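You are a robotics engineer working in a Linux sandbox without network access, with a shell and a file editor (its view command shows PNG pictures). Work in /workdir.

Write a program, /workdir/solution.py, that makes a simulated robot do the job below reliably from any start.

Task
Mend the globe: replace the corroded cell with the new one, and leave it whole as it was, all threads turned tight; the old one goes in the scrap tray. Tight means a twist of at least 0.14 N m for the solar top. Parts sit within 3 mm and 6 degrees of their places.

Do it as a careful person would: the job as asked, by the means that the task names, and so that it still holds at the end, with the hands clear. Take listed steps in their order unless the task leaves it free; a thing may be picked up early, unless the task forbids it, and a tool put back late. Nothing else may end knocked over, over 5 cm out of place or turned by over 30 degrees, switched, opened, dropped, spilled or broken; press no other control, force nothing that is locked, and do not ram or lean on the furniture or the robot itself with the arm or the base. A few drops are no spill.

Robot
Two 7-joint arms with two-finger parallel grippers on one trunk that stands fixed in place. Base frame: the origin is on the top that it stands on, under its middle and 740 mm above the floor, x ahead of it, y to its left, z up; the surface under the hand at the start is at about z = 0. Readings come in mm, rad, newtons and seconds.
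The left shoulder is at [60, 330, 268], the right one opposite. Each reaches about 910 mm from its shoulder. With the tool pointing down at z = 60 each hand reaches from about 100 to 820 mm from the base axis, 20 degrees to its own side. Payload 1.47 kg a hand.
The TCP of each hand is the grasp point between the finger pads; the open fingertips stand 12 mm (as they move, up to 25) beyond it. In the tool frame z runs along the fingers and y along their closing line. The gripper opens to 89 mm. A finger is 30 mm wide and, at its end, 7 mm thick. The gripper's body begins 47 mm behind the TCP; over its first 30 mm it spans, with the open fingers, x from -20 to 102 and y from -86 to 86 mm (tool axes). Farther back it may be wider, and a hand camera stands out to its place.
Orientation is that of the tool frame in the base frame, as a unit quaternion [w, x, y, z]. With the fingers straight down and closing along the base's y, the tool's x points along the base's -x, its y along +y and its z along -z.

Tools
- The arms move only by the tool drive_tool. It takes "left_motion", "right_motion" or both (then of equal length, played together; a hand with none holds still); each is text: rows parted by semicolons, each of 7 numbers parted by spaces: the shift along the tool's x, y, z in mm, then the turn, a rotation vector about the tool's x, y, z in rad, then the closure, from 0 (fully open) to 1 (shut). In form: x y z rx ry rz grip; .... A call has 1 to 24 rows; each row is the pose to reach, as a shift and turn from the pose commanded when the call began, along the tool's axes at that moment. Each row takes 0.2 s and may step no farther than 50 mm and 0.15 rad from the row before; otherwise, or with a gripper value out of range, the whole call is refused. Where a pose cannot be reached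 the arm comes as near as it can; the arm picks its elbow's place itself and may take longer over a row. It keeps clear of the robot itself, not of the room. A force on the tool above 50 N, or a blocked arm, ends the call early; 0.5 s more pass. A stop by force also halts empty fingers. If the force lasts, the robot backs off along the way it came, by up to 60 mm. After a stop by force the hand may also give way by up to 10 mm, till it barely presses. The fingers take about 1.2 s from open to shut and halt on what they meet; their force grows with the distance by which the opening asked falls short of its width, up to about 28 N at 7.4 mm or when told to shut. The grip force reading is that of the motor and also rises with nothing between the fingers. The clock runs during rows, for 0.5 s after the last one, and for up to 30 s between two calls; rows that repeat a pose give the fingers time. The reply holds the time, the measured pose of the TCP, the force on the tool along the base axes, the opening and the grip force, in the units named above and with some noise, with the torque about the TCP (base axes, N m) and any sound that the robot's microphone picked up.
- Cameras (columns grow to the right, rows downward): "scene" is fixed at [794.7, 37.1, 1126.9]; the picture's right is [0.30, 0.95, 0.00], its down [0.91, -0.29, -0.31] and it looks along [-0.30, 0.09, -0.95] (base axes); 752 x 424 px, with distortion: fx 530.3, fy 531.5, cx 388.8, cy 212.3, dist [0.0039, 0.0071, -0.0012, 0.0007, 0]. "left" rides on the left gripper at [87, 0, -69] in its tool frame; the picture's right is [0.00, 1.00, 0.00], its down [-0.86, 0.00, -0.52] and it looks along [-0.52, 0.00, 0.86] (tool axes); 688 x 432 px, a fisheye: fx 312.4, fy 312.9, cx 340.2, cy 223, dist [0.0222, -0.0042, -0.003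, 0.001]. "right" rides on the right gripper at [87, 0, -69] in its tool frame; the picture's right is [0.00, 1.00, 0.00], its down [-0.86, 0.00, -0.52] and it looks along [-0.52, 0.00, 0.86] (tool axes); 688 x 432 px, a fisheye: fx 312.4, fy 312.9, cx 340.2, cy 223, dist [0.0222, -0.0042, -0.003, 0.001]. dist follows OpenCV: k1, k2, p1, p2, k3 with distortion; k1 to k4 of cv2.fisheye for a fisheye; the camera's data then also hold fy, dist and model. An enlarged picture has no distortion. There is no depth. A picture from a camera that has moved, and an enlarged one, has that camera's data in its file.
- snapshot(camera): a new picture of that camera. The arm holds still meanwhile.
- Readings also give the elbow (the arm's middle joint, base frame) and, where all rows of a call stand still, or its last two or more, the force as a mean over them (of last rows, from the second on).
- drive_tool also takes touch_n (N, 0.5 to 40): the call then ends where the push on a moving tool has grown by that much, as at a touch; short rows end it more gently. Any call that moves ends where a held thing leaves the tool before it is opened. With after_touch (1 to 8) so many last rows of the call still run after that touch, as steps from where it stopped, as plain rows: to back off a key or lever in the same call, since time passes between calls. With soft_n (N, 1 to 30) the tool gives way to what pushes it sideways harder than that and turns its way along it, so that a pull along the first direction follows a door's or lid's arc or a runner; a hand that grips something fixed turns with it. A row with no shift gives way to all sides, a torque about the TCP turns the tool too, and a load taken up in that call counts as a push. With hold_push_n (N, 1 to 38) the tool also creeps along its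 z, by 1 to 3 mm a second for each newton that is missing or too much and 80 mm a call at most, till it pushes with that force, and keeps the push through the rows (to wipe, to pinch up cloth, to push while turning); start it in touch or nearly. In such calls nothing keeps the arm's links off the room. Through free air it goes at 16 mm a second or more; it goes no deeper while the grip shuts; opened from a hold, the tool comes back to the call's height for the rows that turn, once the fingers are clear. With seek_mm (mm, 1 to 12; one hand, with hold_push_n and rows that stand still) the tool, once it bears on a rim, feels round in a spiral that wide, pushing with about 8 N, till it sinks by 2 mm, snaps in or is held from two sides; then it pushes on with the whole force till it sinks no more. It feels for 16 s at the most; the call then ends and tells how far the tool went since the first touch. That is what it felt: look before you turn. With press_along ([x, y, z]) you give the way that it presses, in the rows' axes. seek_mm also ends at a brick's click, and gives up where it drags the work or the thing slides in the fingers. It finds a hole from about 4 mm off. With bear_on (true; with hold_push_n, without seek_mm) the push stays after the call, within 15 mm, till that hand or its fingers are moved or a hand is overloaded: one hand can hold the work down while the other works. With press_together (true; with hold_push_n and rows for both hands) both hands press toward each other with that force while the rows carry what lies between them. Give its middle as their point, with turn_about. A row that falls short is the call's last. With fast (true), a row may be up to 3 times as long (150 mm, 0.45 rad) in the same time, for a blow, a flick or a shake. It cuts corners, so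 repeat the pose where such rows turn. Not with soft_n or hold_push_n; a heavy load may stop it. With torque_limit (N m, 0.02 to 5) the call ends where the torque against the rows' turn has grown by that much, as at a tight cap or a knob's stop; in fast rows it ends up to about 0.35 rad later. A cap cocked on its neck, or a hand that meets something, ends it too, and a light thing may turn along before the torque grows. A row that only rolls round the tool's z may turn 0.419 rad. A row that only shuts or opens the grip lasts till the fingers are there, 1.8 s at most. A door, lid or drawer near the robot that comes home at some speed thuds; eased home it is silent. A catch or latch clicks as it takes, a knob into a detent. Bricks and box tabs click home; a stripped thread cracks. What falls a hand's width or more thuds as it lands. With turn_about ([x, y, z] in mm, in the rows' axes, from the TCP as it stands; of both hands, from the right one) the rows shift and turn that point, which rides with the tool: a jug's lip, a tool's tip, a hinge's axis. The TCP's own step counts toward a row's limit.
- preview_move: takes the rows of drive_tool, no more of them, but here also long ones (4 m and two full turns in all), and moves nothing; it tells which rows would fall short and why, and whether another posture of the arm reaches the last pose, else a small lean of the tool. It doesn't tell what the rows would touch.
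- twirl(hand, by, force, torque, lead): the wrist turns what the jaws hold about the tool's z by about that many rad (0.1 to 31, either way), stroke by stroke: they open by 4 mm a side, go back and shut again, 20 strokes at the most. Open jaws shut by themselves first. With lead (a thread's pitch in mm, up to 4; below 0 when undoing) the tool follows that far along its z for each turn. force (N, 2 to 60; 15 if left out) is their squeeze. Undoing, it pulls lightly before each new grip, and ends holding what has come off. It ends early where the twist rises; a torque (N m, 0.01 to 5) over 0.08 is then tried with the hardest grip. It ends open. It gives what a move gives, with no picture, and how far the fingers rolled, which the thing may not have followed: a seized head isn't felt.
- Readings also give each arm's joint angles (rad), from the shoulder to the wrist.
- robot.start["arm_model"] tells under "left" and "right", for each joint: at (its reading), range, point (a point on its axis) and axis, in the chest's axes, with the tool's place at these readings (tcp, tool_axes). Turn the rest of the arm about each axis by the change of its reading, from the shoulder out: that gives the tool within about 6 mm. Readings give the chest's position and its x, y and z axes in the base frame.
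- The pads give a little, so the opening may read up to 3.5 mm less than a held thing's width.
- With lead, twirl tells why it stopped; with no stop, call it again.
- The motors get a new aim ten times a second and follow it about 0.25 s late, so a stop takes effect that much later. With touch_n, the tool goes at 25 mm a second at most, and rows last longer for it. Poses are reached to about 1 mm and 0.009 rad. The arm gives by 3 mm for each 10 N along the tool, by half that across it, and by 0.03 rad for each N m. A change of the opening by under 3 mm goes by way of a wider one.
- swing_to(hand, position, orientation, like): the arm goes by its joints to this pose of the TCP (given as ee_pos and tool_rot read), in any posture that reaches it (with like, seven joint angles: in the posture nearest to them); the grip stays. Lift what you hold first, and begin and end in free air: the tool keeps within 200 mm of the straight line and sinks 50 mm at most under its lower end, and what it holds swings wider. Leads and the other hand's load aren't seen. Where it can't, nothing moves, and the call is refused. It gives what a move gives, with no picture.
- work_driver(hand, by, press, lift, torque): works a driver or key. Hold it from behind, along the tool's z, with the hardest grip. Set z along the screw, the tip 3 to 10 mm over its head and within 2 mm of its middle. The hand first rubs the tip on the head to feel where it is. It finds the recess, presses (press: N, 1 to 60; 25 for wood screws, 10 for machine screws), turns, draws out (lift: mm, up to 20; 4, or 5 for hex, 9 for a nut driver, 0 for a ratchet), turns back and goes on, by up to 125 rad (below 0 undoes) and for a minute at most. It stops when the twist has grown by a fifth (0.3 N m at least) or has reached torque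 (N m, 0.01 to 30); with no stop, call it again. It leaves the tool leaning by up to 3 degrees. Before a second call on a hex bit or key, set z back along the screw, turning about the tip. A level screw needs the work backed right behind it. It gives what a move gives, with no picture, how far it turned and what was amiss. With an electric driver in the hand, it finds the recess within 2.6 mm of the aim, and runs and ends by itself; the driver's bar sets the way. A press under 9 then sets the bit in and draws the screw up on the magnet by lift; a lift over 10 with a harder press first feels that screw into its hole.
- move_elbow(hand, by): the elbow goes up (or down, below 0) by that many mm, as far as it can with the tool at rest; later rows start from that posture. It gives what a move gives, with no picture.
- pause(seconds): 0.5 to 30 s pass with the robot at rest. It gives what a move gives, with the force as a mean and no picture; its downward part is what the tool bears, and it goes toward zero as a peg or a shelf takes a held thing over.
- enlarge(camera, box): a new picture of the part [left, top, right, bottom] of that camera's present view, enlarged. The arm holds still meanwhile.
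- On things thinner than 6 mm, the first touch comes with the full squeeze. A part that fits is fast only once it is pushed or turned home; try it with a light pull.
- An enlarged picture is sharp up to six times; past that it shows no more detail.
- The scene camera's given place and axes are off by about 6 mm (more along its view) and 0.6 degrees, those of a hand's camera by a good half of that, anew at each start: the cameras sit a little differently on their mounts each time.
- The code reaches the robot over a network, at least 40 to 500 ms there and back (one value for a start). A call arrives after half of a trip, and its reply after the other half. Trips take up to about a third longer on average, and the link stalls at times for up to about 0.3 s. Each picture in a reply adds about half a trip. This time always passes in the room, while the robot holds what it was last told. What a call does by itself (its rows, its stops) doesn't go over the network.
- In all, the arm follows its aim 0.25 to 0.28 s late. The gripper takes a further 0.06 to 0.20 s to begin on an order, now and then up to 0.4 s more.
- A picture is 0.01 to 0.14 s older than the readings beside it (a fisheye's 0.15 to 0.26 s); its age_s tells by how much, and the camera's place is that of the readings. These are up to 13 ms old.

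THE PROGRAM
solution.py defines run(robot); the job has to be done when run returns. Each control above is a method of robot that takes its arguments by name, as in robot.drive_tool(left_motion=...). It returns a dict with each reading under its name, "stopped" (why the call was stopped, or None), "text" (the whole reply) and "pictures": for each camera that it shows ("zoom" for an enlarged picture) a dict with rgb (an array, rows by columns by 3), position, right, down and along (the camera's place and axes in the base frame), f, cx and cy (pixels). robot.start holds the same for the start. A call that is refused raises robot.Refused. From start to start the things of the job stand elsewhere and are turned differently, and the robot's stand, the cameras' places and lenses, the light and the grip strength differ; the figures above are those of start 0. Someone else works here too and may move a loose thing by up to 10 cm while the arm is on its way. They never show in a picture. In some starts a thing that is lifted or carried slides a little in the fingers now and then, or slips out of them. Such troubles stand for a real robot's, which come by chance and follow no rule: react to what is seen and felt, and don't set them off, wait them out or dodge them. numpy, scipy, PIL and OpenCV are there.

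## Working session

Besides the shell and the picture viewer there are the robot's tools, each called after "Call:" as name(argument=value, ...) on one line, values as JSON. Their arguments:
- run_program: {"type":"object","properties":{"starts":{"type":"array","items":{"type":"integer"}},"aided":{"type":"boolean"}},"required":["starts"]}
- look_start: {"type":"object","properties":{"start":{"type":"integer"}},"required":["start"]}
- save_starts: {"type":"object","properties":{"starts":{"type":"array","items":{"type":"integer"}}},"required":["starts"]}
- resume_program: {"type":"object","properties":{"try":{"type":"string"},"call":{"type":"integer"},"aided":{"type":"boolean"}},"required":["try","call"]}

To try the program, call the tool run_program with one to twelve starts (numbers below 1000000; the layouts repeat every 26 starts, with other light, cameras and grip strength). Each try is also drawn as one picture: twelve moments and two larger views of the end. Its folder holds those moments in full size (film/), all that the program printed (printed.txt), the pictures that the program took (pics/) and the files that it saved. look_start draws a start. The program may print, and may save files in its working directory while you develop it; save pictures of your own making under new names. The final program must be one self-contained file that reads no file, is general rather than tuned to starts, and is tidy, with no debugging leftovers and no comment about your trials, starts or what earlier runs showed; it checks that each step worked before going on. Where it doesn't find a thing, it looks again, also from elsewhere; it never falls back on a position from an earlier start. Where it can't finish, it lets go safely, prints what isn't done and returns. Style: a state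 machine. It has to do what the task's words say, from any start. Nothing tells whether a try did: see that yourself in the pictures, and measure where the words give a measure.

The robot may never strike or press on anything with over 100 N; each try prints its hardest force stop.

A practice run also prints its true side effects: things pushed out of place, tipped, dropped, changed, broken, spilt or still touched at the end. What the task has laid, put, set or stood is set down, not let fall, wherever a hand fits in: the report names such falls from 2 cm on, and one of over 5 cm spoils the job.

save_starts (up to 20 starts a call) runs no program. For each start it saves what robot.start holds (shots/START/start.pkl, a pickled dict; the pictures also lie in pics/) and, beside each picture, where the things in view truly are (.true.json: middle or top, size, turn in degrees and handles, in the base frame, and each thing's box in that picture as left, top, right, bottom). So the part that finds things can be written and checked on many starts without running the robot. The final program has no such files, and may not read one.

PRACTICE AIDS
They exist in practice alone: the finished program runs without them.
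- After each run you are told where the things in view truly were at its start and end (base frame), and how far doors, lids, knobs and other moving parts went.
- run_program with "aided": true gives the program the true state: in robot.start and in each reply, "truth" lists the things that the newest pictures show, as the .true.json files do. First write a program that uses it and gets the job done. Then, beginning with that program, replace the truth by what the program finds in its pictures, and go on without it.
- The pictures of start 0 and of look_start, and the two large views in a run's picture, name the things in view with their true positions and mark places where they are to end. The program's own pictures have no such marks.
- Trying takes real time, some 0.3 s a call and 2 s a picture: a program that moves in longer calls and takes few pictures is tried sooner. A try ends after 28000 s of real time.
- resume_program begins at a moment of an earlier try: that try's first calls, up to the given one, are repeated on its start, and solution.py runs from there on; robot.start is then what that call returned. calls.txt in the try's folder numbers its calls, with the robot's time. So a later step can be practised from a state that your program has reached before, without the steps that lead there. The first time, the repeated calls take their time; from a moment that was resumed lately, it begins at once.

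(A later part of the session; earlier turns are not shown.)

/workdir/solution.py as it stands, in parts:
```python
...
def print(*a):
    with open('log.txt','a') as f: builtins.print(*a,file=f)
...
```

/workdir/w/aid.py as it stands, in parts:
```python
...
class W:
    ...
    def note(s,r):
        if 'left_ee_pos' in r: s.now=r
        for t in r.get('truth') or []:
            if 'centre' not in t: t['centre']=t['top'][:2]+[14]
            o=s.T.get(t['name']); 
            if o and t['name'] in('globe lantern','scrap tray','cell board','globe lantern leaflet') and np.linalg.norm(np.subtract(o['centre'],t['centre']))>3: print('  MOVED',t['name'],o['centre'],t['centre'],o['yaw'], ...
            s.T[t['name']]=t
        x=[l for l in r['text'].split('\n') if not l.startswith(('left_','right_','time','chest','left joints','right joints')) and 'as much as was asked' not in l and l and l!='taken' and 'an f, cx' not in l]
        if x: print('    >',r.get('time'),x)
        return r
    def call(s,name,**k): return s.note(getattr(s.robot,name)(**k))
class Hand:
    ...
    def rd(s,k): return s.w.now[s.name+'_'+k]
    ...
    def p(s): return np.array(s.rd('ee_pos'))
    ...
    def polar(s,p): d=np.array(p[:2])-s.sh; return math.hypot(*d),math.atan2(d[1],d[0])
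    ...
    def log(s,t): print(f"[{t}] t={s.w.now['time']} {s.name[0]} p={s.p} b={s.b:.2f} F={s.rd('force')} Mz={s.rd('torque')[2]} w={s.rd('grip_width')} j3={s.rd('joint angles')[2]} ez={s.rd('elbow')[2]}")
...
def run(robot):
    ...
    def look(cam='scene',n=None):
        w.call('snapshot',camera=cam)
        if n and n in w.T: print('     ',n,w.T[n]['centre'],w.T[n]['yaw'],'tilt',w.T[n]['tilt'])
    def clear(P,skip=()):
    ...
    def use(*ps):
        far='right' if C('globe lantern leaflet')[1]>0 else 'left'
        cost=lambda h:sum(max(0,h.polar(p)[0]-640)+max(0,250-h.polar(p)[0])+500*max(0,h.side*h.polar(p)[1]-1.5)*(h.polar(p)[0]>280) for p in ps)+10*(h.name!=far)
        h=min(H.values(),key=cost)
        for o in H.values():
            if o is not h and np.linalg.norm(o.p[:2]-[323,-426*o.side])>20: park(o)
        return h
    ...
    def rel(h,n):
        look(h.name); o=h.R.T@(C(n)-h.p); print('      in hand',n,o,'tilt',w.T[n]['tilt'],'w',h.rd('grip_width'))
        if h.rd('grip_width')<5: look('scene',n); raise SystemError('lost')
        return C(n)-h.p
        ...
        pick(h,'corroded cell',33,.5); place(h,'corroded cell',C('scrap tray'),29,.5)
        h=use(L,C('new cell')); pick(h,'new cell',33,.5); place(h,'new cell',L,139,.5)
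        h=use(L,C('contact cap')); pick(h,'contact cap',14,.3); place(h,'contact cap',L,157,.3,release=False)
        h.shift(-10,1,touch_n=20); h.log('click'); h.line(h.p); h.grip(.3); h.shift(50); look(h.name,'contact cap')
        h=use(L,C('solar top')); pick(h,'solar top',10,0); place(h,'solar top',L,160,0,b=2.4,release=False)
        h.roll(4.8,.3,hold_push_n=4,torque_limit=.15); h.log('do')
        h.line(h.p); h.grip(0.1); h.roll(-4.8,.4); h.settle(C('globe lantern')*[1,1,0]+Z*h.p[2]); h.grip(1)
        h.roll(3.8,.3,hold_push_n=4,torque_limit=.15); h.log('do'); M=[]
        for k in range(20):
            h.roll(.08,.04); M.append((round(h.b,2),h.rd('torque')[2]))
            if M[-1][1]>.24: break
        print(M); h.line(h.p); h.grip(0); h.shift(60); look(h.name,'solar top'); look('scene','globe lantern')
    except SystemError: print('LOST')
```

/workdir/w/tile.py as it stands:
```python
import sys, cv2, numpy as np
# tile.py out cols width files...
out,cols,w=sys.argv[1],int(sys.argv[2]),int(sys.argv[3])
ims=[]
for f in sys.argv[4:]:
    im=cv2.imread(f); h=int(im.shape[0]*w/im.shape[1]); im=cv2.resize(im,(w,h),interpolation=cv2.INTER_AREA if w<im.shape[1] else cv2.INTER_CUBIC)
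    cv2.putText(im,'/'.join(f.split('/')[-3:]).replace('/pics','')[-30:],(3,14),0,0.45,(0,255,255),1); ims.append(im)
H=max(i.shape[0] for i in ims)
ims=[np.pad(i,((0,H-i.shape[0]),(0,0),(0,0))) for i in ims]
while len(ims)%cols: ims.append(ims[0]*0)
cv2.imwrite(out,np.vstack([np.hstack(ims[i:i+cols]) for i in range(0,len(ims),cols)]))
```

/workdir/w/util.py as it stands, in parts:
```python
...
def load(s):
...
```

```bash
cd /workdir; grep -B6 -A12 '140.7' runs/012_start3/log.txt | grep -v '>' | cut -c1-200; grep -v '>' runs/012_start6/log.txt; grep -h "blocked" runs/012_start6/log.txt; python3 - <<'E'
import pickle
k0=set(pickle.load(open('shots/0/start.pkl','rb')))
for s in range(40):
    d=pickle.load(open(f'shots/{s}/start.pkl','rb'))
    if set(d)!=k0 or len(d['pictures'])!=3: print(s,set(d)^k0,list(d['pictures']),d['pictures']['scene']['position'],d['pictures']['scene']['along'])
import numpy as np
print([ (s,pickle.load(open(f'shots/{s}/start.pkl','rb'))['pictures']['scene']['model'][:3]) for s in range(40) if pickle.load(open(f'shots/{s}/start.pkl','rb'))['pictures']['scene']['model']!='radial'])
E
for d in runs/012*; do grep '^\[(' $d/log.txt | cut -c1-400 | rev | cut -c1-110 | rev; done; python3 w/tile.py w/t.png 2 700 runs/012_start6/pics/0*scene.png runs/012_start3/film/06*
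```

```text
      in hand contact cap [-0.5 -0.4 13.5] tilt 0 w 33.2
      in hand contact cap [-0.7  0.3 14.4] tilt 0 w 32.8
[set contact cap] t=108.3 r p=[481.1 -20.5  26.7] b=-1.03 F=[-0.3, 0.6, 0.7] Mz=0.01 w=32.8 j3=0.468 ez=498.8
      contact cap [481.0, -20.0, 13.0] 12.0 tilt 0
[picked corroded cell] t=134.9 l p=[307.3 -13.1 171.9] b=0.00 F=[0.1, 0.0, -0.1] Mz=-0.04 w=17.9 j3=0.209 ez=565.9
      in hand corroded cell [-0.2 -0.  33.2] tilt 0 w 17.9
      in hand corroded cell [ 0.1 -0.2 32.6] tilt 0 w 17.9
[set corroded cell] t=147.1 l p=[ 105.7 -108.9  230.6] b=-0.00 F=[-0.5, -0.2, -0.6] Mz=0.02 w=17.9 j3=0.492 ez=565.3
      corroded cell [106.0, -109.0, 29.0] -6.0 tilt 0
[picked new cell] t=171.1 r p=[176.4  88.3  58.2] b=1.04 F=[0.1, -0.2, -1.0] Mz=-0.01 w=17.9 j3=0.686 ez=543.4
[park] t=4.6 l p=[323.9 425.  380.2] b=-0.99 F=[-0.9, 0.2, -1.2] Mz=0.04 w=88.9 j3=-0.154 ez=530.8
[park] t=12.3 r p=[ 322.6 -427.1  380.4] b=1.01 F=[0.2, -0.6, 0.2] Mz=0.03 w=88.7 j3=-0.195 ez=530.3
[picked solar top] t=32.5 l p=[ 114.4 -126.2  251.6] b=-2.40 F=[-0.5, -1.4, 0.0] Mz=0.01 w=0.3 j3=0.482 ez=563.5
[undo] t=36.7 l p=[ 115.3 -125.3  233.3] b=-1.30 F=[-0.3, -0.3, -0.2] Mz=-0.01 w=0.3 j3=0.517 ez=562.1
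[pull] t=38.8 l p=[ 116.2 -125.2  239.1] b=-1.31 F=[0.4, 0.8, 0.8] Mz=-0.02 w=0.3 j3=0.515 ez=563.7
      globe lantern [116.0, -129.0, 72.0] -86.0 tilt 0
      in hand solar top [  1.9  -3.8 129.2] tilt 0 w 0.3
      solar top [116.0, -129.0, 156.0] -86.0 tilt 0
LOST
    > 36.7 ["left hand out of reach, approached as far as the arm can: row 4 (row 4: the arm would meet the robot's body; short by 0.0 mm and 0.279 rad)", 'head pan, tilt: [0.403, 1.201]', 'stops so far: 1', 'stopped in row 4 (left hand): the arm was blocked (arm near the other arm); the commanded pose is now the measured one']
6 {'head pan, tilt'} ['scene', 'right', 'left'] [-106.6   22.8  776.7] [ 0.3332  0.1423 -0.932 ]
32 {'head pan, tilt'} ['scene', 'right', 'left'] [-101.4    5.4  777.3] [ 0.3707  0.035  -0.9281]
[]bash: rev: command not found
bash: rev: command not found
bash: rev: command not found
bash: rev: command not found
bash: rev: command not found
bash: rev: command not found
bash: rev: command not found
bash: rev: command not found
bash: rev: command not found
bash: rev: command not found
bash: rev: command not found
bash: rev: command not found
bash: rev: command not found
bash: rev: command not found
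bash: rev: command not found
bash: rev: command not found
bash: rev: command not found
bash: rev: command not found
bash: rev: command not found
bash: rev: command not found
bash: rev: command not found
bash: rev: command not found
bash: rev: command not found
bash: rev: command not found
```

View /workdir/runs/012_start3/film.png

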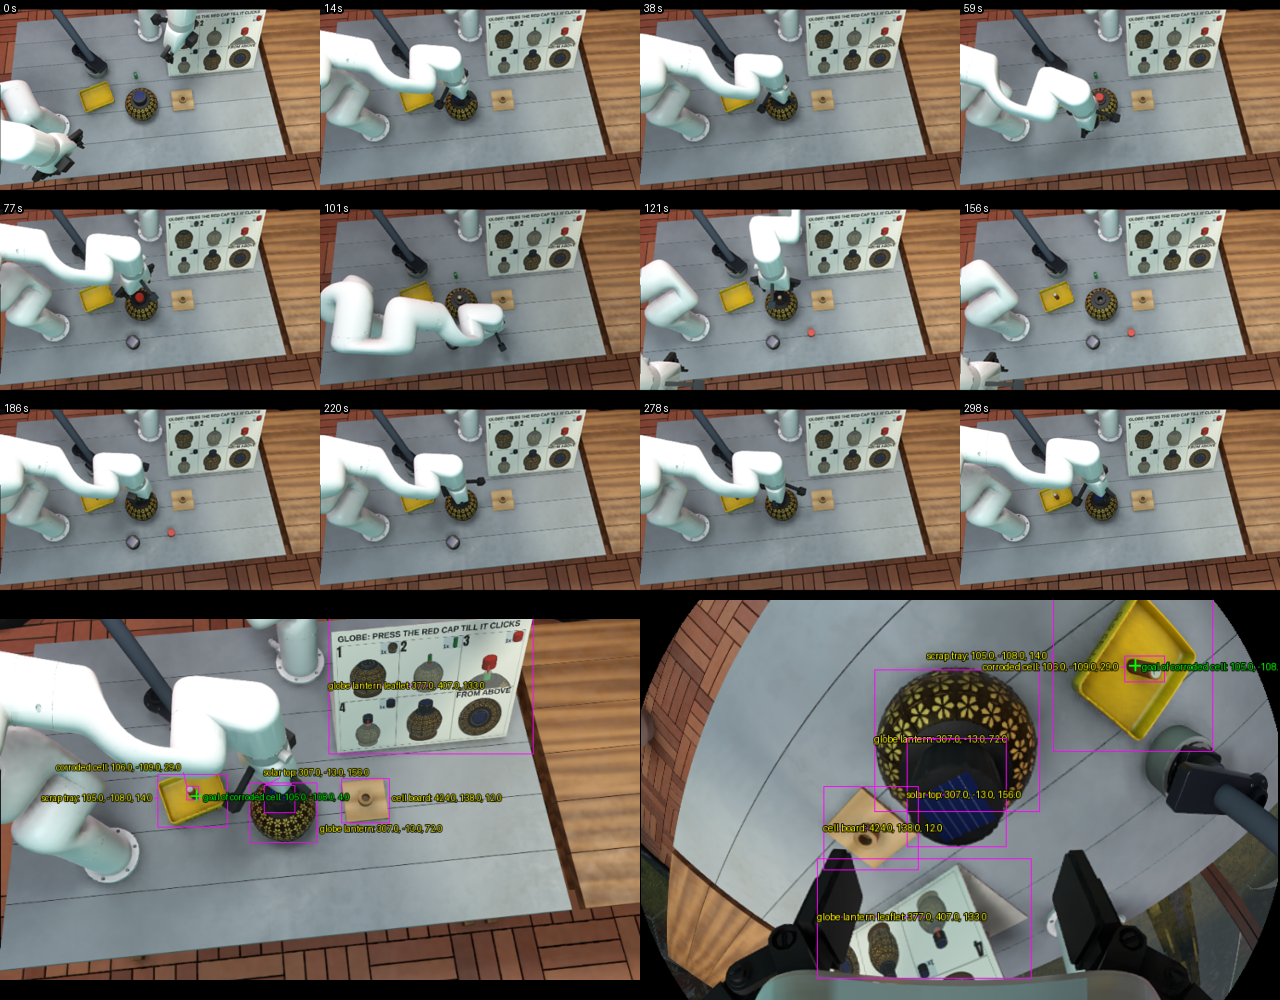

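```bash
cd /workdir; for d in runs/012*; do echo $d $(grep 'picked new' $d/log.txt | grep -o 'p=\[[^]]*\]') ; grep 'in hand' $d/log.txt | sed 's/.*\[\(.*\)\] tilt \(.*\) w.*/\1 t\2/' | awk '{printf "%s,%s,%s,%s  ",$1,$2,$3,$4}END{print ""}'; grep '^\[(' $d/log.txt | python3 -c "
import sys
s=sys.stdin.read()
if s: print('    ',[m for b,m in eval(s)])"; done
```

```text
runs/012_start1 p=[357.7 214.3 58.7]
0.1,-0.6,10.3,t1  1.,-0.8,10.2,t0  1.1,-0.5,14.2,t0  0.6,0.2,14.2,t1  -0.3,-0.1,33.3,t0  0.,-0.2,33.3,t1  -0.3,-0.1,33.9,t1  0.2,-0.6,33.8,t1  -0.9,0.2,13.1,t0  -1.1,-0.3,13.2,t0  -1.,-0.3,10.2,t0  -0.6,0.2,10.2,t0  
     [0.02, 0.02, 0.0, 0.01, 0.05, 0.09, 0.11, 0.17, 0.2, 0.27]
runs/012_start10 p=[464.6 37.1 57.7]
0.4,0.6,10.8,t0  -0.,-0.6,11.,t0  0.7,0.4,14.8,t0  0.2,0.,14.6,t1  0.1,0.6,33.7,t0  -0.1,0.3,32.8,t1  0.1,0.2,33.5,t0  -0.9,0.1,32.8,t1  -0.7,0.2,14.4,t0  -0.5,0.6,15.,t0  0.7,-0.1,10.,t0  0.1,0.,10.1,t0  
     [0.04, 0.03, 0.07, 0.02, 0.09, 0.14, 0.12, 0.16, 0.23, 0.26]
runs/012_start11 p=[427.9 194.2 57.8]
-0.4,-0.2,13.6,t0  -0.1,-0.2,14.,t0  -0.9,-0.6,13.1,t1  -1.4,0.3,13.6,t0  0.,0.5,32.9,t1  -0.1,0.,33.,t1  0.2,-0.5,33.1,t1  0.4,0.2,32.9,t0  -0.,0.2,14.4,t0  0.7,-0.,17.,t1  -0.6,0.3,9.7,t0  0.2,0.2,10.9,t0  
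     [0.03, 0.03, 0.02, 0.04, 0.05, 0.11, 0.14, 0.17, 0.24, 0.22, 0.64]
runs/012_start12 p=[410.6 195. 66.6]
-0.3,-0.5,9.5,t0  0.5,0.,9.2,t0  0.1,-0.2,14.1,t0  0.4,0.3,14.5,t1  -0.4,-0.1,32.4,t0  -0.8,0.1,32.5,t0  0.5,-0.6,33.8,t0  0.4,-0.4,33.6,t0  -0.9,0.1,14.8,t0  -1.3,-0.2,14.1,t1  0.2,0.,9.,t0  0.4,-0.1,10.,t0  
     [0.01, 0.04, 0.03, 0.04, 0.07, 0.07, 0.09, 0.16, 0.17, 0.24, 0.22, 0.26]
runs/012_start2 p=[314. 222.3 57.8]
0.2,-0.2,13.1,t0  0.3,0.7,13.2,t0  -1.,0.2,14.9,t0  -0.1,-0.2,14.1,t0  -0.,-0.1,33.5,t0  0.4,-0.1,34.8,t1  0.5,0.5,32.7,t1  0.3,0.1,32.4,t1  -1.3,0.,14.,t0  -1.3,-0.3,16.3,t0  -0.4,-0.4,10.3,t0  0.,-0.1,13.5,t1  
     [0.04, 0.08, 0.05, 0.03, 0.05, 0.09, 0.16, 0.2, 0.25]
runs/012_start3 p=[176.4 88.3 58.2]
-0.3,0.5,9.,t0  0.7,0.3,8.9,t0  -0.5,-0.4,13.5,t0  -0.7,0.3,14.4,t0  -0.2,-0.,33.2,t0  0.1,-0.2,32.6,t0  -0.6,0.3,32.9,t1  -0.3,0.3,35.7,t0  0.9,0.2,13.9,t0  0.1,-0.3,13.6,t0  1.4,0.2,28.6,t1  0.5,-0.3,30.,t1  
     [0.03, 0.03, 0.04, 0.05, 0.03, 0.05, 0.03, 0.03, 0.03, 0.09, 0.13, 0.17, 0.28]
runs/012_start4 p=[441. 323.6 57.9]
0.5,0.3,10.5,t0  0.5,0.1,10.7,t0  -0.4,0.6,14.3,t0  0.1,-0.1,13.4,t0  -0.4,0.2,34.,t0  -0.9,0.5,33.1,t0  0.5,0.1,33.1,t1  -0.2,-0.3,33.,t1  0.,0.3,14.5,t0  0.3,-1.,14.,t0  -0.,-0.5,8.9,t0  0.2,0.5,8.9,t0  
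     [0.03, 0.06, 0.0, 0.0, 0.02, 0.0, 0.03, 0.02, 0.03, 0.01, 0.05, 0.04, 0.02, 0.04, 0.05, 0.04, 0.11, 0.07, 0.2, 0.2]
runs/012_start5 p=[403.2 213.3 58. ]
-0.7,-0.,8.6,t0  -0.4,-0.6,8.9,t0  -0.1,-0.1,13.9,t0  -0.9,-0.3,13.9,t1  0.9,0.2,33.3,t0  1.7,0.3,33.1,t0  0.1,-0.5,32.8,t0  -0.2,0.,32.8,t0  -0.7,0.8,14.1,t1  -0.1,-0.4,14.,t1  0.1,0.5,9.8,t0  -0.4,-0.3,10.2,t0  
     [-0.01, 0.03, 0.0, 0.01, 0.07, 0.12, 0.16, 0.16, 0.11, 0.23, 0.21, 0.51]
runs/012_start6
1.9,-3.8,129.2,t0  
runs/012_start7 p=[ 227.5 -189.8 57.1]
-0.2,0.4,14.2,t0  -0.,0.6,14.7,t0  0.7,-0.3,14.1,t0  0.6,-0.,13.6,t0  -0.9,-0.4,32.6,t1  -0.2,0.1,32.4,t2  -0.6,-0.1,31.9,t0  -0.3,0.1,32.3,t1  0.,0.,13.7,t0  0.3,0.1,13.9,t0  -0.1,-0.2,10.4,t0  -0.4,0.5,9.7,t0  
     [0.04, -0.01, 0.06, 0.03, 0.04, 0.13, 0.19, 0.2, 0.23, 0.26]
runs/012_start8 p=[ 196.8 -218.7 66.7]
-0.7,0.2,11.7,t0  0.2,0.1,11.5,t0  0.6,-0.,12.3,t0  0.7,-0.8,13.3,t0  0.2,0.3,32.6,t1  -0.2,0.4,32.9,t0  1.3,-0.8,33.6,t1  0.9,-0.1,32.9,t1  -0.2,-0.3,14.7,t0  -0.6,-0.3,14.,t0  -0.3,1.2,9.6,t0  -0.3,0.7,10.4,t0  
     [-0.02, -0.01, 0.01, 0.03, 0.02, 0.02, 0.0, 0.03, 0.05, 0.03, 0.02, -0.03, 0.04, 0.02, 0.03, 0.04, 0.05, 0.02, 0.03, 0.02]
runs/012_start9 p=[502.1 25.4 57.9]
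0.2,0.2,11.3,t0  -0.1,0.1,11.9,t0  -1.1,0.2,13.2,t0  -0.7,-0.3,13.9,t0  -0.4,-0.3,32.4,t0  -0.3,0.2,32.1,t1  -0.5,0.2,33.,t0  -0.4,-0.5,32.8,t0  0.4,0.4,14.8,t0  -1.2,-0.4,14.6,t0  0.4,0.,10.1,t0  0.3,0.2,9.4,t0  
     [0.03, 0.0, 0.09, 0.03, 0.08, 0.08, 0.16, 0.21, 0.19, 0.22, 0.48]
```

```bash
cd /workdir; ls runs/012_start3/pics | head -12; du -sh runs; df -h . | tail -1; python3 - <<'E'
s=open('w/aid.py').read()
s=s.replace("max(0,250-h.polar(p)[0])+500*max(0,h.side*h.polar(p)[1]-1.5)*(h.polar(p)[0]>280)","max(0,190-h.polar(p)[0])+max(0,300-np.linalg.norm(p[:2]-h.sh*[1,-1]))+500*max(0,h.side*h.polar(p)[1]-1.5)*(h.polar(p)[0]>280)")
s=s.replace("if o and t['name'] in('globe lantern','scrap tray','cell board','globe lantern leaflet') and","if o and (t['name'] in('globe lantern','scrap tray','cell board','globe lantern leaflet') or max(o['centre'][2],t['centre'][2])<35) and")
s=s.replace("'left joints','right joints')","'left joints','right joints','head pan')")
s=s.replace("""        w.call('snapshot',camera=cam)
""","""        r=w.call('snapshot',camera=cam)
        import pickle
        with open('looks.pkl','ab') as f: pickle.dump(dict(cam=cam,time=w.now['time'],pic={k:v for k,v in r['pictures'][cam].items() if k!='rgb'},truth=r['truth'],T=w.T,now={k:v for k,v in w.now.items() if k not in('pictures','truth')}),f)
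""")
s=s.replace("if h.rd('grip_width')<5: look('scene',n); raise","if h.rd('grip_width')<5: w.call('pause',seconds=5); look('scene',n); w.call('pause',seconds=5); look(h.name,n); raise")
s=s.replace("for k in range(20):","for k in range(40):")
open('w/aid.py','w').write(s)
E
cat - w/aid.py > solution.py <<'E'
import builtins
def print(*a):
    with open('log.txt','a') as f: builtins.print(*a,file=f)
E
cat > w/aidsum.sh <<'E'
cd /workdir; for d in runs/$1*; do echo $d $(grep 'in hand' $d/log.txt | sed 's/.*\[\(.*\)\] tilt \(.*\) w.*/\1 \2/' | awk '{printf "%.0f%s ",$3,($4>2||$1*$1>4)?"(x" $1 " t" $4 ")":""}'); grep -A3 -B3 LOST $d/log.txt;  grep -e MOVED -e '>' $d/log.txt | grep -v -e "heard: pop'" -e "heard: snap'" | cut -c1-300 | head -4; done
E
```

```text
000_left.json
000_left.png
000_right.json
000_right.png
000_scene.json
000_scene.png
004_scene.json
004_scene.png
011_right.json
011_right.png
017_right.json
017_right.png
304M	runs
/dev/vda        252G  1.9G   80G   3% /
```

Call:
run_program(starts=[6,29,13,14,15,16,17,18,20,21,24,25], aided=true)

```text
start 6: the program ran to its end; ended at 242 s after 153 calls; force stops 0; side effects: none; picture: runs/013_start6/film.png
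truly, at the start (base frame, mm): globe lantern middle [116.0, -129.0, 72.0], turned -86.0 degrees; new cell middle [12.0, -141.0, 25.0], turned 171.0 degrees; solar top middle [116.0, -129.0, 156.0], turned -86.0 degrees; scrap tray top [224.0, 172.0, 4.0], turned -115.0 degrees; globe lantern leaflet middle [429.0, -352.0, 133.0], turned -71.0 degrees; cell board middle [180.0, -270.0, 12.0], turned -90.0 degrees
truly, at the end (base frame, mm): globe lantern middle [116.0, -130.0, 72.0], turned -86.0 degrees; new cell middle [12.0, -141.0, 25.0], turned 171.0 degrees; contact cap middle [361.0, -61.0, 13.0], turned -99.0 degrees; solar top middle [241.0, -21.0, 22.0], turned -113.0 degrees; corroded cell middle [224.0, 171.0, 29.0], turned -89.0 degrees; scrap tray top [224.0, 172.0, 4.0], turned -115.0 degrees; scrap tray middle [224.0, 172.0, 14.0], turned -115.0 degrees; cell board middle [180.0, -270.0, 12.0], turned -90.0 degrees

start 29: the program ran to its end; ended at 296 s after 242 calls; force stops 0; side effects: none; picture: runs/013_start29/film.png
truly, at the start (base frame, mm): globe lantern middle [307.0, -13.0, 72.0], turned 33.0 degrees; new cell middle [176.0, 88.0, 25.0], turned -97.0 degrees; solar top middle [307.0, -13.0, 156.0], turned 33.0 degrees; scrap tray top [105.0, -108.0, 4.0], turned 63.0 degrees; cell board middle [424.0, 138.0, 12.0], turned 45.0 degrees; globe lantern leaflet middle [377.0, 407.0, 133.0], turned 45.0 degrees
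truly, at the end (base frame, mm): globe lantern middle [308.0, -14.0, 72.0], turned 35.0 degrees; new cell middle [309.0, -15.0, 139.0], turned -86.0 degrees; contact cap middle [308.0, -14.0, 157.0], turned 85.0 degrees; solar top middle [308.0, -14.0, 156.0], turned 42.0 degrees; corroded cell middle [105.0, -108.0, 29.0], turned -24.0 degrees; scrap tray top [105.0, -108.0, 4.0], turned 63.0 degrees; cell board middle [424.0, 138.0, 12.0], turned 45.0 degrees; globe lantern leaflet middle [377.0, 407.0, 133.0], turned 45.0 degrees; scrap tray middle [105.0, -108.0, 14.0], turned 63.0 degrees

start 13: the program ran to its end; ended at 298 s after 225 calls; force stops 0; side effects: none; picture: runs/013_start13/film.png
truly, at the start (base frame, mm): globe lantern middle [317.0, 28.0, 72.0], turned 32.0 degrees; new cell middle [189.0, 117.0, 25.0], turned 33.0 degrees; solar top middle [317.0, 28.0, 156.0], turned 32.0 degrees; scrap tray top [137.0, -38.0, 4.0], turned 46.0 degrees; cell board middle [491.0, 260.0, 12.0], turned 26.0 degrees; globe lantern leaflet middle [380.0, 481.0, 133.0], turned 48.0 degrees
truly, at the end (base frame, mm): globe lantern middle [317.0, 28.0, 72.0], turned 30.0 degrees; new cell middle [317.0, 28.0, 139.0], turned 40.0 degrees; contact cap middle [317.0, 28.0, 157.0], turned -62.0 degrees; solar top middle [317.0, 28.0, 156.0], turned 111.0 degrees; corroded cell middle [137.0, -37.0, 29.0], turned -46.0 degrees; scrap tray top [137.0, -37.0, 4.0], turned 46.0 degrees; scrap tray middle [137.0, -37.0, 14.0], turned 46.0 degrees; globe lantern leaflet middle [380.0, 481.0, 133.0], turned 48.0 degrees; cell board middle [491.0, 260.0, 12.0], turned 26.0 degrees

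start 14: the program ran to its end; ended at 301 s after 227 calls; force stops 0; side effects: none; picture: runs/013_start14/film.png
truly, at the start (base frame, mm): globe lantern middle [155.0, 153.0, 72.0], turned 107.0 degrees; new cell middle [317.0, 116.0, 25.0], turned 49.0 degrees; solar top middle [155.0, 153.0, 156.0], turned 107.0 degrees; scrap tray top [116.0, -87.0, 4.0], turned 50.0 degrees; globe lantern leaflet middle [322.0, 504.0, 133.0], turned 58.0 degrees; cell board middle [407.0, 194.0, 12.0], turned 44.0 degrees
truly, at the end (base frame, mm): globe lantern middle [155.0, 151.0, 72.0], turned 104.0 degrees; solar top middle [155.0, 151.0, 156.0], turned 85.0 degrees; corroded cell middle [115.0, -87.0, 29.0], turned 99.0 degrees; scrap tray top [116.0, -87.0, 4.0], turned 50.0 degrees; scrap tray middle [116.0, -87.0, 14.0], turned 50.0 degrees; cell board middle [407.0, 194.0, 12.0], turned 44.0 degrees; globe lantern leaflet middle [322.0, 504.0, 133.0], turned 58.0 degrees

start 15: the program ran to its end; ended at 165 s after 139 calls; force stops 0; side effects: none; picture: runs/013_start15/film.png
truly, at the start (base frame, mm): globe lantern middle [176.0, -41.0, 72.0], turned -78.0 degrees; new cell middle [289.0, -136.0, 25.0], turned -9.0 degrees; solar top middle [176.0, -41.0, 156.0], turned -78.0 degrees; scrap tray top [192.0, 140.0, 4.0], turned -92.0 degrees; globe lantern leaflet middle [428.0, -429.0, 133.0], turned -94.0 degrees; cell board middle [204.0, -283.0, 12.0], turned -65.0 degrees; scrap tray middle [192.0, 140.0, 14.0], turned -92.0 degrees
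truly, at the end (base frame, mm): globe lantern middle [176.0, -41.0, 72.0], turned -78.0 degrees; new cell middle [259.0, -160.0, 9.0], turned -48.0 degrees; contact cap middle [340.0, 79.0, 13.0], turned -33.0 degrees; solar top middle [339.0, -40.0, 22.0], turned 81.0 degrees; corroded cell middle [192.0, 141.0, 29.0], turned -54.0 degrees; scrap tray top [192.0, 140.0, 4.0], turned -92.0 degrees; globe lantern leaflet middle [428.0, -429.0, 133.0], turned -94.0 degrees; scrap tray middle [192.0, 140.0, 14.0], turned -92.0 degrees; cell board middle [204.0, -283.0, 12.0], turned -65.0 degrees

start 16: the program ran to its end; ended at 406 s after 271 calls; force stops 0; side effects: none; picture: runs/013_start16/film.png
truly, at the start (base frame, mm): globe lantern middle [479.0, -53.0, 72.0], turned -48.0 degrees; new cell middle [600.0, 81.0, 25.0], turned -122.0 degrees; solar top middle [479.0, -53.0, 156.0], turned -48.0 degrees; scrap tray top [259.0, -34.0, 4.0], turned -21.0 degrees
truly, at the end (base frame, mm): globe lantern middle [479.0, -53.0, 72.0], turned -48.0 degrees; new cell middle [479.0, -53.0, 139.0], turned -142.0 degrees; contact cap middle [479.0, -53.0, 158.0], turned -166.0 degrees; solar top middle [479.0, -53.0, 156.0], turned 16.0 degrees; corroded cell middle [258.0, -34.0, 29.0], turned -25.0 degrees; scrap tray top [259.0, -34.0, 4.0], turned -21.0 degrees; scrap tray middle [259.0, -34.0, 14.0], turned -21.0 degrees; cell board middle [722.0, -88.0, 12.0], turned -11.0 degrees

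start 17: the program ran to its end; ended at 283 s after 225 calls; force stops 0; side effects: none; picture: runs/013_start17/film.png
truly, at the start (base frame, mm): globe lantern middle [267.0, -1.0, 72.0], turned 68.0 degrees; new cell middle [441.0, 143.0, 33.0], turned 131.0 degrees; solar top middle [267.0, -1.0, 156.0], turned 68.0 degrees; scrap tray top [99.0, -114.0, 4.0], turned 34.0 degrees; cell board middle [398.0, 162.0, 12.0], turned 44.0 degrees; globe lantern leaflet middle [369.0, 409.0, 133.0], turned 38.0 degrees; scrap tray middle [99.0, -114.0, 14.0], turned 34.0 degrees
truly, at the end (base frame, mm): globe lantern middle [268.0, -1.0, 72.0], turned 68.0 degrees; new cell middle [268.0, -2.0, 139.0], turned 138.0 degrees; solar top middle [268.0, -1.0, 156.0], turned 99.0 degrees; corroded cell middle [99.0, -113.0, 29.0], turned -2.0 degrees; scrap tray top [99.0, -114.0, 4.0], turned 34.0 degrees; scrap tray middle [99.0, -114.0, 14.0], turned 34.0 degrees; cell board middle [398.0, 162.0, 12.0], turned 44.0 degrees; globe lantern leaflet middle [369.0, 409.0, 133.0], turned 38.0 degrees

start 18: the program ran to its end; ended at 344 s after 263 calls; force stops 0; side effects: none; picture: runs/013_start18/film.png
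truly, at the start (base frame, mm): globe lantern middle [453.0, -30.0, 72.0], turned 43.0 degrees; new cell middle [617.0, 125.0, 25.0], turned -17.0 degrees; solar top middle [453.0, -30.0, 156.0], turned 43.0 degrees; scrap tray top [226.0, -74.0, 4.0], turned 65.0 degrees; cell board middle [543.0, 254.0, 12.0], turned 17.0 degrees; scrap tray middle [226.0, -74.0, 14.0], turned 65.0 degrees
truly, at the end (base frame, mm): globe lantern middle [453.0, -30.0, 72.0], turned 43.0 degrees; new cell middle [453.0, -30.0, 139.0], turned -40.0 degrees; contact cap middle [453.0, -30.0, 157.0], turned 75.0 degrees; solar top middle [453.0, -30.0, 156.0], turned 120.0 degrees; corroded cell middle [225.0, -74.0, 29.0], turned 63.0 degrees; scrap tray top [226.0, -74.0, 4.0], turned 65.0 degrees; scrap tray middle [226.0, -74.0, 14.0], turned 65.0 degrees; globe lantern leaflet middle [495.0, 515.0, 133.0], turned 53.0 degrees; cell board middle [543.0, 254.0, 12.0], turned 17.0 degrees

start 20: the program ran to its end; ended at 280 s after 222 calls; force stops 0; side effects: none; picture: runs/013_start20/film.png
truly, at the start (base frame, mm): globe lantern middle [312.0, 44.0, 72.0], turned -12.0 degrees; new cell middle [350.0, 186.0, 25.0], turned -72.0 degrees; solar top middle [312.0, 44.0, 156.0], turned -12.0 degrees; scrap tray top [144.0, -76.0, 4.0], turned 58.0 degrees; cell board middle [507.0, 204.0, 12.0], turned 74.0 degrees; scrap tray middle [144.0, -76.0, 14.0], turned 58.0 degrees; globe lantern leaflet middle [356.0, 483.0, 133.0], turned 52.0 degrees
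truly, at the end (base frame, mm): globe lantern middle [312.0, 44.0, 72.0], turned -12.0 degrees; solar top middle [312.0, 44.0, 156.0], turned -142.0 degrees; corroded cell middle [143.0, -76.0, 29.0], turned 30.0 degrees; scrap tray top [144.0, -76.0, 4.0], turned 58.0 degrees; scrap tray middle [144.0, -76.0, 14.0], turned 58.0 degrees; cell board middle [507.0, 204.0, 12.0], turned 74.0 degrees

start 21: the program ran to its end; ended at 312 s after 256 calls; force stops 0; side effects: none; picture: runs/013_start21/film.png
truly, at the start (base frame, mm): globe lantern middle [508.0, -190.0, 72.0], turned -36.0 degrees; new cell middle [561.0, -28.0, 25.0], turned -180.0 degrees; solar top middle [508.0, -190.0, 156.0], turned -36.0 degrees; scrap tray top [277.0, -27.0, 4.0], turned -33.0 degrees; scrap tray middle [277.0, -27.0, 14.0], turned -33.0 degrees
truly, at the end (base frame, mm): globe lantern middle [508.0, -190.0, 72.0], turned -37.0 degrees; new cell middle [508.0, -190.0, 139.0], turned 166.0 degrees; solar top middle [508.0, -190.0, 156.0], turned -178.0 degrees; corroded cell middle [277.0, -27.0, 29.0], turned -1.0 degrees; scrap tray top [277.0, -27.0, 4.0], turned -33.0 degrees; cell board middle [764.0, -106.0, 12.0], turned 10.0 degrees; scrap tray middle [277.0, -27.0, 14.0], turned -33.0 degrees

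start 24: the program ran to its end; ended at 360 s after 238 calls; force stops 0; side effects: none; picture: runs/013_start24/film.png
truly, at the start (base frame, mm): globe lantern middle [486.0, 16.0, 72.0], turned -11.0 degrees; new cell middle [705.0, -102.0, 33.0], turned -8.0 degrees; solar top middle [486.0, 16.0, 156.0], turned -11.0 degrees; scrap tray top [276.0, -88.0, 4.0], turned 1.0 degrees; scrap tray middle [276.0, -88.0, 14.0], turned 1.0 degrees
truly, at the end (base frame, mm): globe lantern middle [486.0, 16.0, 72.0], turned -11.0 degrees; new cell middle [744.0, 24.0, 9.0], turned -48.0 degrees; solar top middle [486.0, 16.0, 156.0], turned 1.0 degrees; corroded cell middle [276.0, -88.0, 29.0], turned -2.0 degrees; scrap tray top [276.0, -88.0, 4.0], turned 1.0 degrees; scrap tray middle [276.0, -88.0, 14.0], turned 1.0 degrees; cell board middle [729.0, -71.0, 12.0], turned 22.0 degrees; globe lantern leaflet middle [807.0, 168.0, 133.0], turned 8.0 degrees

start 25: the program ran to its end; ended at 286 s after 242 calls; force stops 0; side effects: none; picture: runs/013_start25/film.png
truly, at the start (base frame, mm): globe lantern middle [246.0, 41.0, 72.0], turned 58.0 degrees; new cell middle [386.0, 193.0, 33.0], turned 39.0 degrees; solar top middle [246.0, 41.0, 156.0], turned 58.0 degrees; scrap tray top [84.0, -124.0, 4.0], turned 19.0 degrees; cell board middle [387.0, 231.0, 12.0], turned 40.0 degrees; globe lantern leaflet middle [336.0, 478.0, 133.0], turned 41.0 degrees
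truly, at the end (base frame, mm): globe lantern middle [247.0, 44.0, 72.0], turned 52.0 degrees; new cell middle [247.0, 44.0, 139.0], turned 38.0 degrees; solar top middle [247.0, 44.0, 156.0], turned -8.0 degrees; corroded cell middle [85.0, -124.0, 29.0], turned -20.0 degrees; scrap tray top [84.0, -124.0, 4.0], turned 19.0 degrees; globe lantern leaflet middle [336.0, 478.0, 133.0], turned 41.0 degrees; scrap tray middle [84.0, -124.0, 14.0], turned 19.0 degrees; cell board middle [387.0, 231.0, 12.0], turned 40.0 degrees
```

```bash
cd /workdir; sh w/aidsum.sh 013
```

```text
runs/013_start13 10 10 13 14 33 33 33 33 15 15 10 10
  MOVED contact cap [440.0, -79.0, 30.0] [439.0, -81.0, 24.0] -102.0 -101.0
  MOVED contact cap [440.0, -81.0, 25.0] [441.0, -80.0, 13.0] -101.0 -102.0
  MOVED contact cap [441.0, -80.0, 13.0] [447.0, -111.0, 13.0] -102.0 -101.0
  MOVED contact cap [447.0, -111.0, 13.0] [451.0, -132.0, 13.0] -101.0 -100.0
runs/013_start14 10 10 14 14 33 33 32 33 14 13 10 10
  MOVED solar top [260.0, 20.0, 34.0] [260.0, 19.0, 22.0] 130.0 130.0
  MOVED contact cap [358.0, -63.0, 30.0] [359.0, -59.0, 30.0] 122.0 122.0
  MOVED contact cap [360.0, -60.0, 31.0] [359.0, -59.0, 25.0] 122.0 122.0
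  MOVED contact cap [359.0, -59.0, 25.0] [362.0, -60.0, 25.0] 122.0 123.0
runs/013_start15 10 10 14 14 33 33 83(x8.2 t57) 257(x133.9 t90)
      in hand new cell [133.9 -58.5 257.1] tilt 90 w 0.0
      new cell [259.0, -160.0, 9.0] -48.0 tilt 90
      new cell [259.0, -160.0, 9.0] -48.0 tilt 90
LOST
  MOVED solar top [339.0, -40.0, 33.0] [339.0, -40.0, 22.0] 81.0 81.0
  MOVED contact cap [340.0, 74.0, 26.0] [340.0, 82.0, 31.0] -34.0 -33.0
  MOVED contact cap [340.0, 81.0, 30.0] [340.0, 80.0, 25.0] -33.0 -33.0
  MOVED contact cap [340.0, 80.0, 25.0] [340.0, 79.0, 13.0] -33.0 -34.0
runs/013_start16 24 24 15 14 32 33 33 32 14 14 11 11
  MOVED globe lantern leaflet [700, 500, 133] [867.0, 164.0, 133.0] 0 -4.0
  MOVED solar top [380.0, 81.0, 34.0] [381.0, 80.0, 22.0] 165.0 165.0
  MOVED contact cap [399.0, -199.0, 28.0] [400.0, -201.0, 31.0] 168.0 168.0
  MOVED contact cap [401.0, -201.0, 31.0] [400.0, -199.0, 25.0] 168.0 168.0
runs/013_start17 10 10 14 15 33 33 33 34 14 14 9 9
  MOVED solar top [301.0, -160.0, 34.0] [301.0, -161.0, 22.0] 19.0 19.0
  MOVED contact cap [419.0, -60.0, 30.0] [422.0, -60.0, 25.0] 47.0 47.0
  MOVED contact cap [420.0, -61.0, 27.0] [420.0, -61.0, 13.0] 47.0 47.0
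runs/013_start18 23 23 14 12 33 33 33 33 12 13 13 18
  MOVED contact cap [377.0, -183.0, 30.0] [380.0, -179.0, 32.0] 51.0 51.0
  MOVED contact cap [381.0, -180.0, 33.0] [379.0, -179.0, 26.0] 51.0 51.0
  MOVED contact cap [380.0, -180.0, 25.0] [381.0, -179.0, 13.0] 51.0 51.0
runs/013_start20 10 11 14 14 33 32 32 32 14 14 9 10
  MOVED contact cap [319.0, -120.0, 30.0] [321.0, -120.0, 25.0] 134.0 134.0
  MOVED contact cap [321.0, -120.0, 25.0] [321.0, -120.0, 13.0] 134.0 134.0
runs/013_start21 19 18 14 15 33 35 34 34 15 15 9 10
  MOVED globe lantern leaflet [700, 500, 133] [806.0, 136.0, 133.0] 0 -4.0
  MOVED solar top [360.0, -260.0, 34.0] [360.0, -261.0, 22.0] 155.0 155.0
  MOVED contact cap [460.0, -39.0, 30.0] [459.0, -40.0, 26.0] -143.0 -143.0
  MOVED contact cap [460.0, -40.0, 25.0] [460.0, -39.0, 13.0] -143.0 -143.0
runs/013_start24 10 10 14 15 34 34 32 32 13 14 10 10
  MOVED globe lantern leaflet [700, 500, 133] [807.0, 168.0, 133.0] 0 8.0
  MOVED solar top [440.0, -140.0, 33.0] [441.0, -138.0, 22.0] -70.0 -70.0
  MOVED contact cap [375.0, 142.0, 32.0] [382.0, 138.0, 29.0] 144.0 144.0
  MOVED contact cap [381.0, 139.0, 31.0] [379.0, 139.0, 24.0] 144.0 144.0
runs/013_start25 17 17 14 14 32 32 31 32 15 14 10 10
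  MOVED solar top [260.0, -120.0, 34.0] [260.0, -120.0, 22.0] -87.0 -87.0
  MOVED contact cap [403.0, -20.0, 28.0] [400.0, -20.0, 30.0] 37.0 37.0
  MOVED contact cap [400.0, -20.0, 30.0] [400.0, -20.0, 25.0] 37.0 37.0
  MOVED contact cap [401.0, -20.0, 23.0] [399.0, -20.0, 13.0] 37.0 37.0
runs/013_start29 10 10 14 14 32 32 33 34 14 14 10 10
  MOVED contact cap [481.0, -22.0, 33.0] [480.0, -21.0, 29.0] 19.0 19.0
  MOVED contact cap [480.0, -21.0, 29.0] [480.0, -20.0, 26.0] 19.0 19.0
  MOVED contact cap [480.0, -20.0, 25.0] [480.0, -19.0, 13.0] 19.0 19.0
  MOVED contact cap [480.0, -19.0, 13.0] [493.0, -21.0, 13.0] 19.0 20.0
runs/013_start6 14 13 14 15 33 32 281(x-37.9 t0)
      in hand new cell [ -37.9 -111.6  280.6] tilt 0 w 0.0
      new cell [12.0, -141.0, 25.0] 171.0 tilt 0
      new cell [12.0, -141.0, 25.0] 171.0 tilt 0
LOST
  MOVED solar top [239.0, -21.0, 33.0] [241.0, -21.0, 22.0] -113.0 -113.0
  MOVED contact cap [360.0, -54.0, 30.0] [361.0, -60.0, 30.0] -99.0 -99.0
  MOVED contact cap [359.0, -61.0, 30.0] [360.0, -62.0, 25.0] -99.0 -99.0
  MOVED contact cap [360.0, -60.0, 25.0] [361.0, -61.0, 13.0] -99.0 -99.0
```

```bash
cd /workdir; grep -H MOVED runs/013*/log.txt | grep -E '(13|22|25|72|14|12)\.0\] \[[^]]*, \1\.0\]|LATE|\[ *[-0-9.]+ +[-0-9.]+ +' | grep -v '25.0\] \[.*25.0\]' | cut -c10-150; echo; grep -v MOVED runs/013_start15/log.txt | tail -9 | cut -c1-330; echo; grep -v MOVED runs/013_start24/log.txt | grep -A8 'picked new' | cut -c1-250; echo;  grep -v MOVED runs/013_start16/log.txt | sed -n '3,14p' | cut -c1-200; echo; grep -v MOVED runs/013_start6/log.txt | cut -c1-230 | grep -e '>' -e picked | head -20; grep -A4 -B3 -e click runs/013_start16/log.txt | cut -c1-200
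```

```text
start13/log.txt:  MOVED contact cap [441.0, -80.0, 13.0] [447.0, -111.0, 13.0] -102.0 -101.0
start13/log.txt:  MOVED contact cap [447.0, -111.0, 13.0] [451.0, -132.0, 13.0] -101.0 -100.0
start13/log.txt:  MOVED contact cap [441. -80.  27.] [ 451. -132.   13.]
start21/log.txt:  MOVED solar top [360.0, -261.0, 22.0] [293.0, -268.0, 22.0] 155.0 154.0
start21/log.txt:  MOVED solar top [293.0, -268.0, 22.0] [268.0, -271.0, 22.0] 154.0 154.0
start21/log.txt:  MOVED solar top [ 360. -261.   32.] [ 268. -271.   22.]
start24/log.txt:  MOVED contact cap [381.0, 141.0, 13.0] [410.0, 136.0, 13.0] 144.0 144.0
start24/log.txt:  MOVED contact cap [410.0, 136.0, 13.0] [430.0, 132.0, 13.0] 144.0 144.0
start24/log.txt:  MOVED contact cap [381. 141.  27.] [430. 132.  13.]
start29/log.txt:  MOVED contact cap [480.0, -19.0, 13.0] [493.0, -21.0, 13.0] 19.0 20.0
start29/log.txt:  MOVED contact cap [493.0, -21.0, 13.0] [552.0, -27.0, 13.0] 20.0 32.0
start29/log.txt:  MOVED contact cap [480. -19.  27.] [552. -27.  13.]

[set corroded cell] t=130.7 l p=[191.9 140.9  62.4] b=0.11 F=[-0.5, 0.8, 0.5] Mz=0.0 w=18.3 j3=0.386 ez=539.6
      corroded cell [192.0, 141.0, 29.0] -54.0 tilt 0
[picked new cell] t=146.5 l p=[ 289.3 -135.4   58.6] b=-0.12 F=[-0.8, -0.4, -0.4] Mz=0.0 w=18.1 j3=0.417 ez=515.6
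      in hand new cell [ 8.2 27.3 82.8] tilt 57 w 12.2
    > 149.2 ['stopped in row 1 (left hand): the held thing left the tool; the commanded pose is now the measured one']
      in hand new cell [133.9 -58.5 257.1] tilt 90 w 0.0
      new cell [259.0, -160.0, 9.0] -48.0 tilt 90
      new cell [259.0, -160.0, 9.0] -48.0 tilt 90
LOST

[picked new cell] t=202.7 r p=[ 704.8 -101.3   65.9] b=-0.00 F=[0.1, 0.5, 0.3] Mz=0.02 w=17.9 j3=0.696 ez=378.0
      in hand new cell [-0.5  0.3 32.2] tilt 1 w 17.9
    > 209.0 ['right hand out of reach, approached as far as the arm can: row 2 (row 2: joint 4 at its end (1 is at the shoulder); short by 25.0 mm and 0.035 rad)']
    > 210.1 ['right hand out of reach, approached as far as the arm can: row 1 (row 1: joint 4 at its end (1 is at the shoulder); short by 32.0 mm and 0.0 rad)']
    > 211.2 ['right hand out of reach, approached as far as the arm can: row 1 (row 1: joint 4 at its end (1 is at the shoulder); short by 32.0 mm and 0.0 rad)']
    > 212.5 ['right hand out of reach, approached as far as the arm can: row 1 (row 1: joint 4 at its end (1 is at the shoulder); short by 36.0 mm and 0.0 rad)']
    > 213.6 ['right hand out of reach, approached as far as the arm can: row 1 (row 1: joint 4 at its end (1 is at the shoulder); short by 38.0 mm and 0.0 rad)']
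      in hand new cell [-0.1 -0.2 32.4] tilt 2 w 17.9
    > 215.3 ['right hand out of reach, approached as far as the arm can: row 1 (row 1: joint 4 at its end (1 is at the shoulder); short by 37.0 mm and 0.0 rad)']

[picked solar top] t=23.5 r p=[479.3 -52.3 166.2] b=-2.40 F=[0.1, 0.1, 0.7] Mz=0.0 w=56.8 j3=0.305 ez=547.8
[undo] t=30.8 r p=[480.1 -53.2 168.4] b=2.40 F=[-1.5, -1.9, 3.5] Mz=-0.02 w=56.8 j3=0.737 ez=544.9
[pull] t=33.3 r p=[480.  -53.1 168.4] b=2.40 F=[2.5, 0.8, -1.0] Mz=-0.02 w=56.8 j3=0.737 ez=544.9
[undo] t=50.7 r p=[479.4 -52.6 171.7] b=2.40 F=[-1.1, -1.3, 4.6] Mz=-0.01 w=57.5 j3=0.653 ez=543.6
[pull] t=52.7 r p=[479.6 -52.1 173.8] b=2.39 F=[-0.9, -2.2, -0.6] Mz=0.03 w=57.5 j3=0.653 ez=548.5
[undo] t=72.1 r p=[479.8 -52.7 175.8] b=2.40 F=[-0.1, 0.0, 3.5] Mz=-0.01 w=58.1 j3=0.595 ez=548.5
[pull] t=74.1 r p=[479.2 -52.4 178.4] b=2.40 F=[-0.2, 0.2, -0.3] Mz=0.02 w=58.1 j3=0.597 ez=547.2
[undo] t=93.6 r p=[478.3 -52.7 180.9] b=2.40 F=[0.8, 0.4, 5.4] Mz=-0.02 w=57.8 j3=0.541 ez=549.2
[pull] t=95.8 r p=[478.1 -53.7 183.7] b=2.40 F=[0.4, 2.6, -0.7] Mz=-0.01 w=57.8 j3=0.543 ez=551.5
      globe lantern [479.0, -53.0, 72.0] -48.0 tilt 0
      in hand solar top [ 1.5  0.1 24.1] tilt 0 w 57.2
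      in hand solar top [ 0.8 -0.1 24. ] tilt 0 w 57.2

[picked solar top] t=29.9 r p=[ 115.9 -129.   165.1] b=-2.40 F=[-3.2, -1.4, -0.4] Mz=0.0 w=58.0 j3=0.892 ez=264.9
[picked contact cap] t=134.7 r p=[ 116.  -129.8  171.2] b=0.24 F=[-0.9, -1.0, 0.3] Mz=0.03 w=33.3 j3=0.379 ez=459.4
    > 136.8 ['heard: pop']
[picked corroded cell] t=185.3 r p=[ 116.4 -129.5  171.6] b=0.00 F=[0.0, 0.1, 0.9] Mz=-0.01 w=18.0 j3=0.421 ez=454.7
    > 213.9 ["right hand out of reach, approached as far as the arm can: row 11 (row 11: the arm would meet the robot's body; short by 22.0 mm and 0.105 rad)"]
    > 215.0 ["right hand out of reach, approached as far as the arm can: row 1 (row 1: the arm would meet the robot's body; short by 38.0 mm and 0.0 rad)"]
    > 216.2 ["right hand out of reach, approached as far as the arm can: row 1 (row 1: the arm would meet the robot's body; short by 37.0 mm and 0.0 rad)"]
    > 217.3 ["right hand out of reach, approached as far as the arm can: row 1 (row 1: the arm would meet the robot's body; short by 38.0 mm and 0.0 rad)"]
    > 218.4 ["right hand out of reach, approached as far as the arm can: row 1 (row 1: the arm would meet the robot's body; short by 40.0 mm and 0.0 rad)"]
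    > 220.2 ["right hand out of reach, approached as far as the arm can: row 1 (row 1: the arm would meet the robot's body; short by 39.0 mm and 0.0 rad)"]
    > 221.3 ["right hand out of reach, approached as far as the arm can: row 1 (row 1: the arm would meet the robot's body; short by 38.0 mm and 0.0 rad)"]
    > 222.5 ["right hand out of reach, approached as far as the arm can: row 1 (row 1: the arm would meet the robot's body; short by 38.0 mm and 0.0 rad)"]
    > 223.6 ["right hand out of reach, approached as far as the arm can: row 1 (row 1: the arm would meet the robot's body; short by 41.0 mm and 0.0 rad)"]
[picked new cell] t=226.2 r p=[ 42.5 -27.9 259.4] b=0.94 F=[0.0, -0.3, 0.2] Mz=0.02 w=0.0 j3=0.503 ez=521.6
      in hand contact cap [-0.6  0.1 14. ] tilt 0 w 33.4
      in hand contact cap [-0.5  0.1 14.5] tilt 0 w 33.4
[set contact cap] t=305.4 r p=[479.1 -52.3 189.4] b=-1.50 F=[-0.2, 0.1, 1.6] Mz=0.0 w=33.4 j3=0.702 ez=546.5
[click] t=308.3 r p=[479.7 -52.9 178.2] b=-1.49 F=[-0.8, -0.4, -0.3] Mz=0.0 w=33.4 j3=0.696 ez=547.3
      contact cap [479.0, -53.0, 158.0] -166.0 tilt 0
[picked solar top] t=332.1 r p=[380.8  79.7  32.7] b=0.69 F=[-1.2, 0.5, 0.3] Mz=0.02 w=57.7 j3=0.78 ez=485.9
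      in hand solar top [ 1.3 -0.5 11.4] tilt 0 w 57.7
      in hand solar top [ 1.5  0.2 11.1] tilt 0 w 57.7
```

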